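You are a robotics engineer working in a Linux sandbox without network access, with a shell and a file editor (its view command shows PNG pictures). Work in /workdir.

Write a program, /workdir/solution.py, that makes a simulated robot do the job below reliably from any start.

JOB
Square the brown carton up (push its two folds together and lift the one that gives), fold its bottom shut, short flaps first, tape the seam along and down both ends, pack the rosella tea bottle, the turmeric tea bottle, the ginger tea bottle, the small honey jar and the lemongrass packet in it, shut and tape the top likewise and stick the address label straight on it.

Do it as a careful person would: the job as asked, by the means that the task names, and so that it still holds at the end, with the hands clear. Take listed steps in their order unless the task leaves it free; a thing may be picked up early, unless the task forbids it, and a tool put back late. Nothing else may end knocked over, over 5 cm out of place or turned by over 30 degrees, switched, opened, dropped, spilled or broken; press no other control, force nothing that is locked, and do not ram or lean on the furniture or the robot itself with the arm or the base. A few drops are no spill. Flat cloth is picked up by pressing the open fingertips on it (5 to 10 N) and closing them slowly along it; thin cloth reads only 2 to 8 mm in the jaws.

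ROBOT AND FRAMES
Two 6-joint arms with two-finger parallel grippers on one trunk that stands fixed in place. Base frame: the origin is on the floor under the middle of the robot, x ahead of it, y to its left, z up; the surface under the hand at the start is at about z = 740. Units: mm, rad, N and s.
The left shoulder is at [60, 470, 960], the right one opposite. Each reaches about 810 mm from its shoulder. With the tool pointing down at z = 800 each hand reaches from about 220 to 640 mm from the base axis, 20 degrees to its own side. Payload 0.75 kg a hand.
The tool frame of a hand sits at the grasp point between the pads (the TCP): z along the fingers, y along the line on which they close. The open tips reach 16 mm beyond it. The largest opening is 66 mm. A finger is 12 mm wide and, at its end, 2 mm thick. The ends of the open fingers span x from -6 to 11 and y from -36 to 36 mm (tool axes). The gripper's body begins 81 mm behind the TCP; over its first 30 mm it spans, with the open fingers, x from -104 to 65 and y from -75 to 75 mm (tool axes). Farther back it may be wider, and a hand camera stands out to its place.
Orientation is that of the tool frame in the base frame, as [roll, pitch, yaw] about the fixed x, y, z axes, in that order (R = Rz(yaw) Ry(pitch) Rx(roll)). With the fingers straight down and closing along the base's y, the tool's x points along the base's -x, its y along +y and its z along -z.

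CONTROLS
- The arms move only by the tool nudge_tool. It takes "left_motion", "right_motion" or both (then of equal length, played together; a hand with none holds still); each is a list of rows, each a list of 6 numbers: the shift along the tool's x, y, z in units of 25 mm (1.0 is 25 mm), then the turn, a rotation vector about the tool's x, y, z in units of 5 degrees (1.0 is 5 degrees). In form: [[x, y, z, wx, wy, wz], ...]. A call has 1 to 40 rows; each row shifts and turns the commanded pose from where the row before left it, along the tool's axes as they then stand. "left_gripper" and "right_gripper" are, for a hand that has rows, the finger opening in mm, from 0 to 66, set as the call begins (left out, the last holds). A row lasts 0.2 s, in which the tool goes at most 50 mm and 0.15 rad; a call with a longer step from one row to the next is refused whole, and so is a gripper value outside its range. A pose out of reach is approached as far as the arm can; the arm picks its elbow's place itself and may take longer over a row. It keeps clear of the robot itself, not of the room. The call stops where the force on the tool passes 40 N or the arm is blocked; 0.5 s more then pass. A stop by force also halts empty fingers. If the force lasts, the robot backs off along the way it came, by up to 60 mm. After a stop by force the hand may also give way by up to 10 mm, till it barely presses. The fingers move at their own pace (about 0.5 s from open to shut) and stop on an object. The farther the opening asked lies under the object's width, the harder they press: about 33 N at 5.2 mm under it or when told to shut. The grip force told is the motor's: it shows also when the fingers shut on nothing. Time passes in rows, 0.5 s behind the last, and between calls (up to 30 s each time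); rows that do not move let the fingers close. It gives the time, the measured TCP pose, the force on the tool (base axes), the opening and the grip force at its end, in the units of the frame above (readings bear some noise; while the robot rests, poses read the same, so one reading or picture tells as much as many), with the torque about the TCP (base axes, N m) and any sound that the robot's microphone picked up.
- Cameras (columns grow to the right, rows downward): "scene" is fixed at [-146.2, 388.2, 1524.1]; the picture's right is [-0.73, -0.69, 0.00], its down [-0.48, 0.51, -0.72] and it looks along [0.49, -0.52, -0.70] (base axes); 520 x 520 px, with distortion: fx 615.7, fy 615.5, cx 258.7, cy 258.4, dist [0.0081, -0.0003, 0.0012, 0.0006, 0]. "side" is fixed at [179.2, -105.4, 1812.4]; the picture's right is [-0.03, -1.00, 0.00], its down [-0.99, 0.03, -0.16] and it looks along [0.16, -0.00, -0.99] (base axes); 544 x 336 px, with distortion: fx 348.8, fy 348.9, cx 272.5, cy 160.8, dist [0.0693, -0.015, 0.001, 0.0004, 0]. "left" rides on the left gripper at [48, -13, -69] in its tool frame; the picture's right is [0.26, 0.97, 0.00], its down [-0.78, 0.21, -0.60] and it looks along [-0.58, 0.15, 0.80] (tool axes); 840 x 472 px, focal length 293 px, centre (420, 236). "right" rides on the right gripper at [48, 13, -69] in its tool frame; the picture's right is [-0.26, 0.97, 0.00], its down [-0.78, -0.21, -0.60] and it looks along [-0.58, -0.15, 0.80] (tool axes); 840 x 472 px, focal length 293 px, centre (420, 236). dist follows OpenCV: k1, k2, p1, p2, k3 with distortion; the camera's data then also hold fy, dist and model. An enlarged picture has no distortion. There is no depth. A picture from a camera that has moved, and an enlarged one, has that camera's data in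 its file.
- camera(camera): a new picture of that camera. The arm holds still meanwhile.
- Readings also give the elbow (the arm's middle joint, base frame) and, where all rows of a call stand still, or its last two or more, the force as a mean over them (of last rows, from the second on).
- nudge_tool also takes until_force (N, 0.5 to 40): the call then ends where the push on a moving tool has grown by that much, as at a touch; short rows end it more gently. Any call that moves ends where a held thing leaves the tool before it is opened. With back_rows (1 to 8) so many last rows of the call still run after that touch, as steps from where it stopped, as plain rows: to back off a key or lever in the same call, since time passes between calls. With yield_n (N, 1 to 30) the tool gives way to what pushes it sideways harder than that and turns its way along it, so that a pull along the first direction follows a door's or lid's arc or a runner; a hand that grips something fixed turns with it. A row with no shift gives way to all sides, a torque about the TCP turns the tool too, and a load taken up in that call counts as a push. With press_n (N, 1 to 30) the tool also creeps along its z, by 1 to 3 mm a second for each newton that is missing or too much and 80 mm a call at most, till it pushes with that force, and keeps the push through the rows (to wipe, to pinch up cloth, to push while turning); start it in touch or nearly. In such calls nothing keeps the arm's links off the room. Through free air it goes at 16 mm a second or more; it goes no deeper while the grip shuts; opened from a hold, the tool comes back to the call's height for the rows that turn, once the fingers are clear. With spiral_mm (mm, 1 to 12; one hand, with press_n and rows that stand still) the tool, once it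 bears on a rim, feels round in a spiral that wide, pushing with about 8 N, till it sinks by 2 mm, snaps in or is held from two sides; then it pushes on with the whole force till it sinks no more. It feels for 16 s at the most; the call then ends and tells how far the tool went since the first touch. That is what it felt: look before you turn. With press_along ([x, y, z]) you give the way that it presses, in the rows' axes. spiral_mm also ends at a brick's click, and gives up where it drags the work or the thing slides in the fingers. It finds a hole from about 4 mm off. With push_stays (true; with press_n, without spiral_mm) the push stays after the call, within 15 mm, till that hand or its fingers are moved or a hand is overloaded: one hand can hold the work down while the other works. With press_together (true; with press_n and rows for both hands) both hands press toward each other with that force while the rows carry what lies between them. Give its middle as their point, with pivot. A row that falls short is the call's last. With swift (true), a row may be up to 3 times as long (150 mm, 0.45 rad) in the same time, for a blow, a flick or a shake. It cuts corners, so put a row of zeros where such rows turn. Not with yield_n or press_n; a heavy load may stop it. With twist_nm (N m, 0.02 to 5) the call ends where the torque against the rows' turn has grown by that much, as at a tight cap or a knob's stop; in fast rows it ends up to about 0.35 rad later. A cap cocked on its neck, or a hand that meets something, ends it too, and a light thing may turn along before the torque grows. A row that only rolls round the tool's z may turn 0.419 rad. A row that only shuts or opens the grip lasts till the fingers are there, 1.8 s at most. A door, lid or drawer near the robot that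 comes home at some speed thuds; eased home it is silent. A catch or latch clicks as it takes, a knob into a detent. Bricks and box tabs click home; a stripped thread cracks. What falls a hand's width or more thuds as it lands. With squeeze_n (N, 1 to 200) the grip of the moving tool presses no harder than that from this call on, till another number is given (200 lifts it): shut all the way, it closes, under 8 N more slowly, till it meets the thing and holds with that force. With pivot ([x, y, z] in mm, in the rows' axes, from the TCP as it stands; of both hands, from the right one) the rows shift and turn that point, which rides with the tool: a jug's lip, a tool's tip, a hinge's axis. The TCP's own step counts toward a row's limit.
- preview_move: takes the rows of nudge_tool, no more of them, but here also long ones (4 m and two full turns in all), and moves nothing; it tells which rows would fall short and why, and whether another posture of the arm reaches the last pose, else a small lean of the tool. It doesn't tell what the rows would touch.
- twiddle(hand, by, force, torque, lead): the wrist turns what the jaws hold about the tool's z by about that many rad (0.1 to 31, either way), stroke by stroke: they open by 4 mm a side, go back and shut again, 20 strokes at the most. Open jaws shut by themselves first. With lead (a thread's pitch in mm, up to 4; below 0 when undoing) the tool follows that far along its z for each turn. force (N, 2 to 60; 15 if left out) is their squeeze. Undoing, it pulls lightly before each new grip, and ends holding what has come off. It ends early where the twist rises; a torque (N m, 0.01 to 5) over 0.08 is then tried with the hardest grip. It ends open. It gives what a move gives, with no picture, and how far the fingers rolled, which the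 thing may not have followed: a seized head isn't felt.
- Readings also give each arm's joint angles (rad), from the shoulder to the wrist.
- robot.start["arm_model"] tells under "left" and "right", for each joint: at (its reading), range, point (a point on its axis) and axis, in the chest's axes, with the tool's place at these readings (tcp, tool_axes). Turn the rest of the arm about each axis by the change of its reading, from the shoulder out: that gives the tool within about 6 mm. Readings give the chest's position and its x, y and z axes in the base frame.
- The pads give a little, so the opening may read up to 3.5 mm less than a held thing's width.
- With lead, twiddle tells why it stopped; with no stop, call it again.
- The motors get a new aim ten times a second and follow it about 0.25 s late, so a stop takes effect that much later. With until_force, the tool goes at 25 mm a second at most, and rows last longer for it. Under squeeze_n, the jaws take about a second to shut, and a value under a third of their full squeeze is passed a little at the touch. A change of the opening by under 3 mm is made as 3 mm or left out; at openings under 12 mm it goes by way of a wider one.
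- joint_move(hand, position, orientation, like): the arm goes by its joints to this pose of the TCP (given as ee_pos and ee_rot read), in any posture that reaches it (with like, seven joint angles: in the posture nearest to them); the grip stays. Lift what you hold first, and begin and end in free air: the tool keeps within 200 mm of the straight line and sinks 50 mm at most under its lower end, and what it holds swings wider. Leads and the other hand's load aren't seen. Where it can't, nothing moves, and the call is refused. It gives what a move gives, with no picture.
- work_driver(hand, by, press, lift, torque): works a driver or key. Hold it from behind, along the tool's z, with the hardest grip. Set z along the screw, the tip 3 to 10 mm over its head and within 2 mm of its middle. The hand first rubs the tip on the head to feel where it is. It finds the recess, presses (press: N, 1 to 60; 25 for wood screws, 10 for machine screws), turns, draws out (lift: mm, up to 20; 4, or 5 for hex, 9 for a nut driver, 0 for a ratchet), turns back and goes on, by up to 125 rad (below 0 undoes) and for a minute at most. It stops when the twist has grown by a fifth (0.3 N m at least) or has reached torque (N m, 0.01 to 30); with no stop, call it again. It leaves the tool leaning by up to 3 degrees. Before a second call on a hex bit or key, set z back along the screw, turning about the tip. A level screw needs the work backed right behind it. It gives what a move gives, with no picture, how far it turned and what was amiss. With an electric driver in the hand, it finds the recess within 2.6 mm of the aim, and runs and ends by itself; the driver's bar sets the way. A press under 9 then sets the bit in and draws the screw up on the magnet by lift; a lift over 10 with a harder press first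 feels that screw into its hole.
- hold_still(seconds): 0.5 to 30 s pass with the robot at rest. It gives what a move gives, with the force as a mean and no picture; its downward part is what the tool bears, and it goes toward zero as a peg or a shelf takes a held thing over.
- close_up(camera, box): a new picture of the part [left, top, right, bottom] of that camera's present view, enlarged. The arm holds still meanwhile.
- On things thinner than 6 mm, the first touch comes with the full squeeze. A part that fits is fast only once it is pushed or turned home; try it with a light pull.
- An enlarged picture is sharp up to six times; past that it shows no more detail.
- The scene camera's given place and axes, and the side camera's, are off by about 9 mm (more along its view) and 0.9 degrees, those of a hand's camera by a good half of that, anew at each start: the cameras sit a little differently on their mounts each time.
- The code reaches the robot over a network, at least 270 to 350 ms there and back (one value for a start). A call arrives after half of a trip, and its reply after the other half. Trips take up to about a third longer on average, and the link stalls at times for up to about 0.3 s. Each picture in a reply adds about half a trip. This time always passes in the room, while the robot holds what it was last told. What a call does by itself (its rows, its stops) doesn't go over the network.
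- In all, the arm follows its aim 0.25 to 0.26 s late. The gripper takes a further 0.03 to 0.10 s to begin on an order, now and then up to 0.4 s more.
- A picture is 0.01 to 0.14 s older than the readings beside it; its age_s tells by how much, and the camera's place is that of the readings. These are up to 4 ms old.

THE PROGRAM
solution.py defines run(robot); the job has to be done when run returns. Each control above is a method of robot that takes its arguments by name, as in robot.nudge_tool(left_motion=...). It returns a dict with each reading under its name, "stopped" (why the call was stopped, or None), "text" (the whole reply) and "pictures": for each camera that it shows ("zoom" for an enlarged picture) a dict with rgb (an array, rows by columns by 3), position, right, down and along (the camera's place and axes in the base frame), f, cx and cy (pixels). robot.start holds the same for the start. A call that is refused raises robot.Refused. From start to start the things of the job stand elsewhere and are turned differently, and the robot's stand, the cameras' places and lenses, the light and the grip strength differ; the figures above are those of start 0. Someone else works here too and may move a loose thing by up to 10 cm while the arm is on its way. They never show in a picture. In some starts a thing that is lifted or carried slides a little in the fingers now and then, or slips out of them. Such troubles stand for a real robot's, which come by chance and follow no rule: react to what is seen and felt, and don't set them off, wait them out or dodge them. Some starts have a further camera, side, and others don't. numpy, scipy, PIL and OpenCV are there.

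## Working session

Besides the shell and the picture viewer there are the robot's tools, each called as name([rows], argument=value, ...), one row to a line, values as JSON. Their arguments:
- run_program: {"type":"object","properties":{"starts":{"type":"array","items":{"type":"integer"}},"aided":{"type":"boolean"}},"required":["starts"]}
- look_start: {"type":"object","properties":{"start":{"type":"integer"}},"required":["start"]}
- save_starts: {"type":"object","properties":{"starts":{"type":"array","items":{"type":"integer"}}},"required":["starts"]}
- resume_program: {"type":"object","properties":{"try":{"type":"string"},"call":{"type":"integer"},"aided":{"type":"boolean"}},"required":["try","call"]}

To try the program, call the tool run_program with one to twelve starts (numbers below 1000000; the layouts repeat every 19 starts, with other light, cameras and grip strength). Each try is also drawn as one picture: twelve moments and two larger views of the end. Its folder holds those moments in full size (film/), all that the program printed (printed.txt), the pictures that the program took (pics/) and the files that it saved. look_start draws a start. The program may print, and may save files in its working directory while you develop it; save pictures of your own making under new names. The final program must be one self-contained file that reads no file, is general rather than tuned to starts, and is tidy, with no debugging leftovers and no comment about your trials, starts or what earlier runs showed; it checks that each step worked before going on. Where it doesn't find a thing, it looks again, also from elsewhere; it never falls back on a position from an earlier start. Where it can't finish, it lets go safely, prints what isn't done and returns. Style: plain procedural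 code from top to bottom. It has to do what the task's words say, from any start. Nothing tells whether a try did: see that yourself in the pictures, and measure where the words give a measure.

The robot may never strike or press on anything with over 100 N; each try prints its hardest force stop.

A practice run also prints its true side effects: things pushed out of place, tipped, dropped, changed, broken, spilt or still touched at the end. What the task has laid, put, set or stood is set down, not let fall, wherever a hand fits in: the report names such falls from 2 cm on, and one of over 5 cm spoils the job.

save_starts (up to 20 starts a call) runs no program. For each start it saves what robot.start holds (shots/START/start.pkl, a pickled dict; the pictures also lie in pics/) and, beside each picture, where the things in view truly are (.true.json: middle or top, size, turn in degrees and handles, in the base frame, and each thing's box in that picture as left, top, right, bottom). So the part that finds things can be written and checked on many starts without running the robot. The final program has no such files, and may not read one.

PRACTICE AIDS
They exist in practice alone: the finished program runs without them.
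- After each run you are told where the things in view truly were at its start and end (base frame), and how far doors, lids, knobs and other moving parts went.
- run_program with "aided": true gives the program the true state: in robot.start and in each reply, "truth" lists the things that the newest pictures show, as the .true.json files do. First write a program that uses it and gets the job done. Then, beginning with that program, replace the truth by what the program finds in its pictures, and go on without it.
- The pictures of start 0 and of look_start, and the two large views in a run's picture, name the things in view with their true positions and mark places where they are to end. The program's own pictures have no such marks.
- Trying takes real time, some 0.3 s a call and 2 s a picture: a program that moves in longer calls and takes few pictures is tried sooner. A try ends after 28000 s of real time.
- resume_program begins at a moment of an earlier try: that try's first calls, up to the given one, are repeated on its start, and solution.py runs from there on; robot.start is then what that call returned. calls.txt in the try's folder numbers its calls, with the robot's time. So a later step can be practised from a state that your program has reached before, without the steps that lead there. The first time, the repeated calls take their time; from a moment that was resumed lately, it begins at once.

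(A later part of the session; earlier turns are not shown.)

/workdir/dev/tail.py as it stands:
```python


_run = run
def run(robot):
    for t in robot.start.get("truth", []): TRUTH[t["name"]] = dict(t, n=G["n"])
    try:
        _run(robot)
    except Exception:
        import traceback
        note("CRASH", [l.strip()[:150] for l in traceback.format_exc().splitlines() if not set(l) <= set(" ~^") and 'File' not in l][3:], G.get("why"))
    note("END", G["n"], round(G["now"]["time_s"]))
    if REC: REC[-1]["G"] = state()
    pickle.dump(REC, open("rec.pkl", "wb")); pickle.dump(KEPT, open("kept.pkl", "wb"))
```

```bash
cd /workdir/dev && ls && wc -l lib.py cam.py cal.py see.py room.py find.py s1.py s2.py dbg.py tail.py && cat lib.py
```

```text
build.sh
cal.py
cal0.py
cal10.pkl
cal14.pkl
cal19.pkl
cal5.pkl
cals.py
cam.py
chk.py
common.py
dbg.py
dry.py
e1.py
e10.py
e11.py
e12.py
e13.py
e14.py
e15.py
e16.py
e17.py
e18.py
e19.py
e2.py
e20.py
e21.py
e22.py
e23.py
e24.py
e25.py
e26.py
e27.py
e28.py
e29.py
e3.py
e30.py
e31.py
e32.py
e33.py
e34.py
e35.py
e4.py
e5.py
e6.py
e7.py
e8.py
e9.py
find.py
fit.py
fit2.py
fit3.py
fit4.py
fit5.py
fit6.py
fl.py
gun.py
ids.py
lay.py
lb.py
lib.py
lib_old.py
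log
mkcal.py
mkid.py
mkres.py
mont.py
off.py
ov.py
pk.py
plat.py
rec.py
res.py
room.py
rv.py
s1.py
s2.py
see.py
sq.py
st.py
t1.py
t2.py
t3.py
t4.py
t5.py
t6.py
t7.py
t8.py
t9.py
tail.py
tn.py
tour.pkl
tour.py
up.py
vis0.py
  320 lib.py
   59 cam.py
   60 cal.py
  170 see.py
  135 room.py
  164 find.py
  233 s1.py
  265 s2.py
   78 dbg.py
   13 tail.py
 1497 total
import math
import numpy as np
import cv2
from scipy.spatial.transform import Rotation as Rot

TABLE = 740.0
X, Y, Z = np.eye(3)
rad = math.radians
deg = math.degrees
G = {"cmd": {}, "aim": {}, "way": {}, "push": {}, "load": {"left": None, "right": None}, "now": None, "robot": None,
     "point": {"left": np.zeros(3), "right": np.zeros(3)},
     "wood": {}, "room": {}, "fixed": {}, "goods": {},
     "zero": {"left": np.zeros(6), "right": np.zeros(6)},
     "mount": {camera: np.zeros(6) for camera in ("left", "right", "scene", "side")}}
SHOULDER = {"left": np.array([60.0, 470.0, 960.0]), "right": np.array([60.0, -470.0, 960.0])}


class Trouble(Exception):
    pass


def unit(v):
    v = np.asarray(v, float)
    return v / np.linalg.norm(v)


def rotv(axis, angle):
    return Rot.from_rotvec(unit(axis) * angle).as_matrix()


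def pose(p, R=None):
    T = np.eye(4)
    T[:3, 3] = p
    if R is not None:
        T[:3, :3] = R
    return T


def at(T, p):
    return np.asarray(p, float) @ T[:3, :3].T + T[:3, 3]


def raised(T, height):
    return shifted(T, Z * height)


def inv(T):
    return pose(-T[:3, :3].T @ T[:3, 3], T[:3, :3].T)


def shifted(T, d):
    return pose(T[:3, 3] + np.asarray(d, float), T[:3, :3])


def axes(z, x):
    """Tool axes with the fingers along z and the camera's side toward x."""
    z = unit(z)
    x = unit(np.asarray(x, float) - np.dot(x, z) * z)
    return np.column_stack([x, np.cross(z, x), z])


def down(heading, lean=0.0):
    """Fingers down, the back of the hand toward heading, the tips leaning that way."""
    h = np.array([math.cos(heading), math.sin(heading), 0.0])
    return axes(-Z * math.cos(lean) + h * math.sin(lean), -h * math.cos(lean) - Z * math.sin(lean))


def blend(A, B, t):
    w = Rot.from_matrix(A[:3, :3].T @ B[:3, :3]).as_rotvec()
    return pose(A[:3, 3] + t * (B[:3, 3] - A[:3, 3]), A[:3, :3] @ Rot.from_rotvec(w * t).as_matrix())


def turn_between(A, B):
    return Rot.from_matrix(A[:3, :3].T @ B[:3, :3]).magnitude()


def Rx(a):
    c, s = math.cos(a), math.sin(a)
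    return np.array([[1, 0, 0], [0, c, -s], [0, s, c]])


def Ry(a):
    c, s = math.cos(a), math.sin(a)
    return np.array([[c, 0, s], [0, 1, 0], [-s, 0, c]])


def Rz(a):
    c, s = math.cos(a), math.sin(a)
    return np.array([[c, -s, 0], [s, c, 0], [0, 0, 1]])


UPPER, FORE, HAND, BEND = 305.9, 300.0, 199.7, 0.1974
LIMITS = np.array([[-3.054, 3.054], [-1.815, 1.221], [0.2, 3.106], [-3.054, 3.054], [-1.832, 2.199], [-3.054, 3.054]])
STIFFNESS = np.array([67.0, 200.0, 240.0, 80.0, 140.0, 10.0])
TOOL = np.array([[0, 0, 1], [0, 1, 0], [-1, 0, 0]], float)


def fk(hand, q):
    """Tool pose, elbow and wrist for the six joint angles."""
    s = -1 if hand == "left" else 1
    R = Rz(s * q[0])
    elbow = SHOULDER[hand] + R @ Ry(q[1] + BEND) @ Z * UPPER
    R = R @ Ry(q[1] + q[2] - math.pi / 2)
    wrist = elbow + R @ X * FORE
    R = R @ Rx(s * q[3]) @ Ry(q[4]) @ Rx(s * q[5])
    return pose(wrist + R @ X * HAND, R @ TOOL), elbow, wrist


def ik(hand, T, flip=False):
    """Joint angles (elbow up) for a tool pose, or None where the wrist cannot get there."""
    s = -1 if hand == "left" else 1
    w = T[:3, 3] - T[:3, 2] * HAND - SHOULDER[hand]
    d = np.linalg.norm(w)
    if not 60 < d < UPPER + FORE:
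        return None
    heading = math.atan2(w[1], w[0])
    up = math.atan2(math.hypot(w[0], w[1]), w[2]) - math.acos((UPPER ** 2 + d * d - FORE ** 2) / (2 * UPPER * d))
    q1 = up - BEND
    q2 = math.pi - math.acos((UPPER ** 2 + FORE ** 2 - d * d) / (2 * UPPER * FORE)) + BEND
    M = (Rz(heading) @ Ry(q1 + q2 - math.pi / 2)).T @ T[:3, :3] @ TOOL.T
    k = -1 if flip else 1
    q4 = k * math.acos(np.clip(M[0, 0], -1, 1))
    q3 = math.atan2(k * M[1, 0], -k * M[2, 0])
    q5 = math.atan2(k * M[0, 1], k * M[0, 2])
    return np.array([s * heading, q1, q2, s * q3, q4, s * q5])


def within(q, margin):
    return (q > LIMITS[:, 0] + margin).all() and (q < LIMITS[:, 1] - margin).all()


def follow(hand, poses, q, margin=0.02):
    """The joints along a path from q on, or None if it leaves their range or makes the wrist jump."""
    out = []
    for T in poses:
        options = [a for a in (ik(hand, T), ik(hand, T, True)) if a is not None]
        if not options:
            return None
        new = min(options, key=lambda a: np.abs(a - q).sum())
        if np.abs(new - q).max() > 1.2 or not within(new - G["zero"][hand], margin):
            G["why"] = (len(out), q.round(2).tolist(), new.round(2).tolist())
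            return None
        q = new
        out.append(q)
    return np.array(out)


def read_joints(hand):
    return np.delete(np.array(G["now"][hand + "_joint angles"]), 2)


def read_tool(hand):
    now = G["now"]
    return pose(now[hand + "_ee_pos"], Rot.from_euler("xyz", now[hand + "_ee_rot"]).as_matrix())


def joints(hand):
    return read_joints(hand) + G["zero"][hand]


def tool(hand):
    """Where the tool truly is: its reading, corrected by the joints' zeros."""
    return fk(hand, joints(hand))[0] @ inv(fk(hand, read_joints(hand))[0]) @ read_tool(hand)


def force(hand):
    return np.array(G["now"][hand + "_contact_force"])


def gap(hand):
    return G["now"][hand + "_finger_gap"]


def call(name, **args):
    try:
        reply = getattr(G["robot"], name)(**args)
    except G["robot"].Refused as why:
        raise Trouble(f"a call was refused ({why})")
    if "left_ee_pos" in reply:
        G["now"] = reply
    G["last"] = reply
    return reply


def jacobian(hand, q, point=(0, 0, 0)):
    """How a point that rides with the tool shifts (mm) and turns for each joint's turn."""
    T = fk(hand, q)[0]
    moved = [fk(hand, q + 1e-5 * e)[0] for e in np.eye(6)]
    return np.array([np.r_[at(M, point) - at(T, point), Rot.from_matrix(M[:3, :3] @ T[:3, :3].T).as_rotvec()] for M in moved]).T / 1e-5


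def lag(hand, q, way):
    """How far the joints rest off their command, by sag and friction, after turning that way (-1 to 1)."""
    T, elbow, wrist = fk(hand, q)
    turn = q[0] * (-1 if hand == "left" else 1)
    e, w, t = ((p - SHOULDER[hand]) @ [math.cos(turn), math.sin(turn), 0] for p in (elbow, wrist, T[:3, 3]))
    upper, fore = (0.5 * e + w + 0.3 * t) / 1.8, (w + 0.4 * t) / 1.4 - e
    sag = np.array([0, 52e-6 * upper, 24e-6 * fore, 0, 0, 0])
    friction = np.array([0.0025, 38e-6 * abs(upper), 24e-6 * abs(fore), 0.002, 0.0035, 0.001])
    return sag - friction * way


def give(hand, q, push):
    """The joints' lead that makes the tool push with that force (N), its load's weight borne."""
    torque = jacobian(hand, q, G["point"][hand])[:3].T @ push if np.any(push) else np.zeros(6)
    if G["load"][hand]:
        weight, point = G["load"][hand]
        torque += jacobian(hand, q, point)[2] * weight
    return torque / 1000 / STIFFNESS


def count(a, b, step, turn):
    return max(1, math.ceil(np.linalg.norm(b[:3, 3] - a[:3, 3]) / step), math.ceil(turn_between(a, b) / turn))


def rows(start, poses):
    out = []
    for T in poses:
        D = inv(start) @ T
        out.append([float(v) for v in np.r_[D[:3, 3] / 25, Rot.from_matrix(D[:3, :3]).as_rotvec() / rad(5)]])
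        start = T
    return out


def per_hand(value, hand, default=None):
    return value.get(hand, default) if isinstance(value, dict) else default if value is None else value


def move(left=None, right=None, step=25.0, turn=0.11, grip=None, push=None, rest=0, **options):
    """Straight moves through the given poses; two hands' lists are played side by side.

    The commands lead the poses by the joints' sag and friction and by what the push at the end takes."""
    goals = {h: g if isinstance(g, list) else [g] for h, g in (("left", left), ("right", right)) if g is not None}
    poses = {h: [G["aim"][h]] for h in goals}
    for i in range(max(len(g) for g in goals.values())):
        ends = {h: (poses[h][-1], g[min(i, len(g) - 1)]) for h, g in goals.items()}
        n = max(count(a, b, step, turn) for a, b in ends.values())
        for h, (a, b) in ends.items():
            poses[h] += [blend(a, b, (k + 1) / n) for k in range(n)]
    plan = {}
    for h in goals:
        qs = follow(h, poses[h] + [poses[h][-1]] * rest, joints(h))
        if qs is None:
            raise Trouble(f"the {h} hand cannot reach {np.round(poses[h][-1][:3, 3])}")
        way, before, after = G["way"][h], G["push"][h], np.array(per_hand(push, h, np.zeros(3)), float)
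        plan[h] = []
        for k in range(1, len(qs)):
            way = np.clip(way + (qs[k] - qs[k - 1]) / 0.001, -1, 1)
            now = before + (after - before) * min(1, k / min(3, len(qs) - 1))
            q = qs[k] - lag(h, qs[k], way) + give(h, qs[k], now) - G["zero"][h]
            plan[h].append((fk(h, q)[0], fk(h, qs[k])[0], way, now))
    for i in range(0, len(plan[h]), 40):
        args = dict(options)
        for h in plan:
            args[h + "_motion"] = rows(G["cmd"][h], [p[0] for p in plan[h][i:i + 40]])
            if per_hand(grip, h) is not None:
                args[h + "_gripper"] = float(per_hand(grip, h))
        reply = call("nudge_tool", **args)
        stopped = reply["stopped"] or next((k for k in reply if "out of reach" in k), None)
        if stopped:
            forget()
            raise Trouble(f"a move was stopped ({stopped})")
        for h in plan:
            G["cmd"][h], G["aim"][h], G["way"][h], G["push"][h] = plan[h][i:i + 40][-1]


def forget():
    """After a stop the commands are those under which the hands rest where they are."""
    for h in SHOULDER:
        q, still = joints(h), np.zeros(6)
        G["cmd"][h] = fk(h, q - lag(h, q, still) + give(h, q, np.zeros(3)) - G["zero"][h])[0]
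        G["aim"][h], G["way"][h], G["push"][h] = tool(h), still, np.zeros(3)


def mv(hand, goal, **options):
    move(**{hand: goal}, **options)


def rel(hand, shift, **options):
    mv(hand, shifted(G["aim"][hand], shift), **options)


def between(hand, A, B, n=10):
    """Poses from A to B with the joints turning evenly."""
    a, b = ik(hand, A), ik(hand, B)
    return [A, B] if a is None or b is None else [fk(hand, q)[0] for q in np.linspace(a, b, n + 1)]


def settle(hand, T, mask=(1, 1, 1), tolerance=1.0):
    """Go to a pose and correct the aim by the readings; returns the aim's offset."""
    offset = np.zeros(3)
    for _ in range(3):
        mv(hand, shifted(T, offset), step=6)
        miss = (T[:3, 3] - tool(hand)[:3, 3]) * mask
        if np.abs(miss).max() < tolerance:
            break
        offset += miss
    return offset


def swing(hand, goal):
    """Turn the joints to these angles; this also ties the arm's command to a known pose."""
    way = np.clip((goal - joints(hand)) / 0.005, -1, 1)
    q = goal - lag(hand, goal, way) + give(hand, goal, np.zeros(3)) - G["zero"][hand]
    T, C = fk(hand, goal)[0], fk(hand, q)[0]
    reply = call("joint_move", hand=hand, position=[float(v) for v in C[:3, 3]],
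                 orientation=[float(v) for v in Rot.from_matrix(C[:3, :3]).as_euler("xyz")],
                 like=[float(v) for v in np.insert(q, 2, 0)])
    if reply["stopped"]:
        forget()
        raise Trouble(f"a move was stopped ({reply['stopped']})")
    G["cmd"][hand], G["aim"][hand], G["way"][hand], G["push"][hand] = C, T, way, np.zeros(3)


def begin(robot):
    G["robot"] = robot
    G["now"] = G["last"] = robot.start
    if "left_ee_pos" not in robot.start:
        call("hold_still", seconds=0.5)
    forget()
```

```bash
cd /workdir/dev && cat room.py cam.py
```

```text
REST = {"left": pose([360, 430, 1000], down(rad(-80), rad(20))), "right": pose([360, -440, 1080], down(rad(80), rad(20)))}


def solid(T, xs, ys, zs, radius=0):
    """A box in a frame, grown by a radius."""
    low, high = np.array([xs, ys, zs], float).T
    return inv(T @ pose((low + high) / 2)), (high - low) / 2, radius


def furnish(near, far):
    """The table, the board behind it and the robot's own stand as obstacles."""
    world, wide = np.eye(4), (-2000, 2000)
    G["room"]["table"] = [solid(world, (near, 2000), wide, (0, TABLE))]
    G["room"]["board"] = [solid(pose([far, 0, TABLE], Ry(rad(12))), (0, 300), (-480, 120), (0, 420))]
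    G["room"]["stand"] = [solid(world, (-500, 172), wide, (0, 834))] + [solid(pose(p), (0, 0), (0, 0), (-130, -20), 88) for p in SHOULDER.values()]


def hand_balls(hand, opening):
    """Balls (x, y, z, radius) in the tool's axes that cover a hand and its wrist."""
    balls = [(51, -13 if hand == "left" else 13, -82, 18), (30, 0, -98, 14), (-58, 0, -118, 29), (-88, 0, -118, 29),
             (0, 0, -130, 42), (0, 0, -165, 42), (0, 0, -200, 47)]
    balls += [(x, y, -88, 15) for x in (-12, 12) for y in np.linspace(-62, 62, 7)]
    for z in (13, 5, -6, -20, -38, -60):
        r = 0.2 * (16 - z) + 1.5
        wide = 6 + 0.34 * (16 - z) - r
        balls += [(x, side * (opening / 2 + r - 1), z, r) for side in (-1, 1) for x in (-wide, wide)]
    return np.array(balls, float)


def carried(T, balls):
    return np.c_[at(T, balls[:, :3]), balls[:, 3]]


def arm_balls(hand, q, opening):
    T, elbow, wrist = fk(hand, q)
    forearm = np.c_[np.linspace(wrist, elbow, 7)[1:], np.full(6, 42)]
    return np.vstack([carried(T, hand_balls(hand, opening)), forearm])


def distance(balls, solids):
    """The least gap between balls and solids."""
    if not solids:
        return 1000.0
    frames, halves, radii = (np.array(column) for column in zip(*solids))
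    d = np.abs(balls[:, :3] @ frames[:, :3, :3].transpose(0, 2, 1) + frames[:, None, :3, 3]) - halves[:, None]
    return float((np.linalg.norm(np.maximum(d, 0), axis=2) + np.minimum(d.max(2), 0) - radii[:, None] - balls[:, 3]).min())


def obstacles(*without):
    return [s for name, solids in G["room"].items() if not name.startswith(without) for s in solids]


def posture(hand, T, flip=False):
    """Joint angles for a pose that lies well within the arm's reach, else None."""
    q = ik(hand, T, flip)
    if q is None or np.linalg.norm(at(T, [0, 0, -HAND]) - SHOULDER[hand]) > 599 or abs(q[4]) < 0.15:
        return None
    return q if within(q - G["zero"][hand], 0.06) else None


def room_for(hand, poses, opening, solids, load=None):
    """The least gap that the arm and its load keep at these poses; -1000 if one is out of reach."""
    postures = [posture(hand, T) for T in poses]
    if any(q is None for q in postures) or (len(poses) > 1 and np.abs(np.diff(postures, axis=0)).max() > 2.5):
        return -1000.0
    balls = [arm_balls(hand, q, opening) for q in postures] + ([] if load is None else [carried(T, load) for T in poses])
    return distance(np.vstack(balls), solids)


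def route(hand, start, goal):
    """Joint angles at which to stop on a free way to the goal."""
    other = "left" if hand == "right" else "right"
    solids, others = obstacles(), arm_balls(other, joints(other), gap(other))

    def room(q):
        balls = arm_balls(hand, q, gap(hand))
        apart = np.linalg.norm(balls[:, None, :3] - others[:, :3], axis=2) - balls[:, 3:] - others[:, 3]
        return min(distance(balls, solids), apart.min() - 25)

    ends = [(fk(hand, q)[0][:3, 3], room(q)) for q in (start, goal)]

    def free(q):
        need = min(25, *(gap_ + 0.15 * np.linalg.norm(fk(hand, q)[0][:3, 3] - p) for p, gap_ in ends)) - 4
        return within(q - G["zero"][hand], 0.01) and room(q) > need

    chance = np.random.default_rng(0)
    for spread in np.linspace(0, 0.7, 1500):
        vias = [start + (goal - start) * t + chance.normal(0, spread, 6) for t in (0.25, 0.75)] if spread else []
        legs = list(zip([start] + vias, vias + [goal]))
        if all(free(q) and q[2] > 0.45 for q in vias) and all(
                free(q) for a, b in legs for q in np.linspace(a, b, 3 + int(np.abs(b - a).max() / 0.05))[1:-1]):
            return [q for a, b in legs for q in np.linspace(a, b, 2 + int((np.abs(b - a) * [1, 1, 1, 0.8, 1, 0.3]).max() / 0.9))[1:]]
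    raise Trouble(f"the {hand} hand finds no free way")


def set_grip(hand, opening, **options):
    return rel(hand, [0, 0, 0], grip=opening, rest=3, **options)


def go(hand, T, opening=None, flip=False):
    """Take an empty hand to a pose by a free way, its fingers set first."""
    if opening is not None and abs(gap(hand) - opening) > 2:
        set_grip(hand, opening, squeeze_n=200)
    goal = ik(hand, T, flip)
    if goal is None:
        raise Trouble(f"the {hand} hand cannot reach {np.round(T[:3, 3])}")
    for q in route(hand, joints(hand), goal):
        swing(hand, q)


def rest(*hands):
    for hand in hands or SHOULDER:
        if np.abs(G["aim"][hand] - REST[hand]).max() > 0.01:
            go(hand, REST[hand], 66)


def withdraw(*hands):
    """Back the hands out along their fingers and upward, as far as they can."""
    for hand in hands:
        back = -G["aim"][hand][:3, 2]
        for shift in (40 * back + 30 * Z, 40 * back, 20 * back):
            if ik(hand, shifted(G["aim"][hand], shift)) is not None:
                rel(hand, shift, step=10)
                break


def tip_at(point, R, end=(4, 0, 16)):
    """The pose with the fingers' ends at a point."""
    return pose(np.asarray(point, float) - R @ end, R)


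def bearing(hand, point):
    return math.atan2(point[1] - SHOULDER[hand][1], point[0] - SHOULDER[hand][0])


def small(x):
    return pose(x[:3], Rot.from_rotvec(x[3:6]).as_matrix())


def camera_pose(view, zero, mount):
    camera, T = view["camera"], view["given"]
    if camera in SHOULDER:
        T = fk(camera, view["q"] + zero[camera])[0] @ view["in tool"]
    return T @ small(mount[camera])


def as_view(camera, p):
    R = Rot.from_matrix(np.column_stack([p["right"], p["down"], p["along"]])).as_matrix()
    view = {"camera": camera, "rgb": np.ascontiguousarray(p["rgb"]), "given": pose(p["position"], R),
            "K": np.array([[p["f"], 0, p["cx"]], [0, p.get("fy", p["f"]), p["cy"]], [0, 0, 1.0]]),
            "dist": np.array(p.get("dist", np.zeros(5)), float), "size": p["rgb"].shape[:2]}
    if camera in SHOULDER:
        view["q"] = read_joints(camera)
        view["in tool"] = inv(fk(camera, view["q"])[0]) @ view["given"]
    view["T"] = camera_pose(view, G["zero"], G["mount"])
    return view


def picture(camera, box=None):
    if box is None:
        return as_view(camera, call("camera", camera=camera)["pictures"][camera])
    return as_view(camera, call("close_up", camera=camera, box=box)["pictures"]["zoom"])


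def project(view, points):
    d = at(inv(view["T"]), points)
    depth = np.maximum(d[..., 2], 1e-3)
    x, y = np.clip(d[..., 0] / depth, -2, 2), np.clip(d[..., 1] / depth, -2, 2)
    k1, k2, p1, p2, k3 = view["dist"]
    r = np.minimum(x * x + y * y, 1.5)
    s = 1 + r * (k1 + r * (k2 + r * k3))
    x, y = x * s + 2 * p1 * x * y + p2 * (r + 2 * x * x), y * s + p1 * (r + 2 * y * y) + 2 * p2 * x * y
    K = view["K"]
    return np.stack([K[0, 2] + K[0, 0] * x, K[1, 2] + K[1, 1] * y], -1)


def rays(view, pixels):
    """Unit rays in the camera's axes."""
    flat = cv2.undistortPoints(np.asarray(pixels, float).reshape(-1, 1, 2), view["K"], view["dist"])[:, 0]
    d = np.c_[flat, np.ones(len(flat))]
    return d / np.linalg.norm(d, axis=1, keepdims=True)


def close_view(camera, point, radius):
    """An enlarged picture of a fixed camera round a point."""
    view = G["fixed"][camera]
    rows_, columns = view["size"]
    u, v = project(view, point)
    h = min(view["K"][0, 0] * radius / at(inv(view["T"]), point)[2], rows_ / 2)
    w = h * columns / rows_
    u, v = np.clip(u, w, columns - w), np.clip(v, h, rows_ - h)
    return picture(camera, [int(u - w), int(v - h), int(u + w), int(v + h)])
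```

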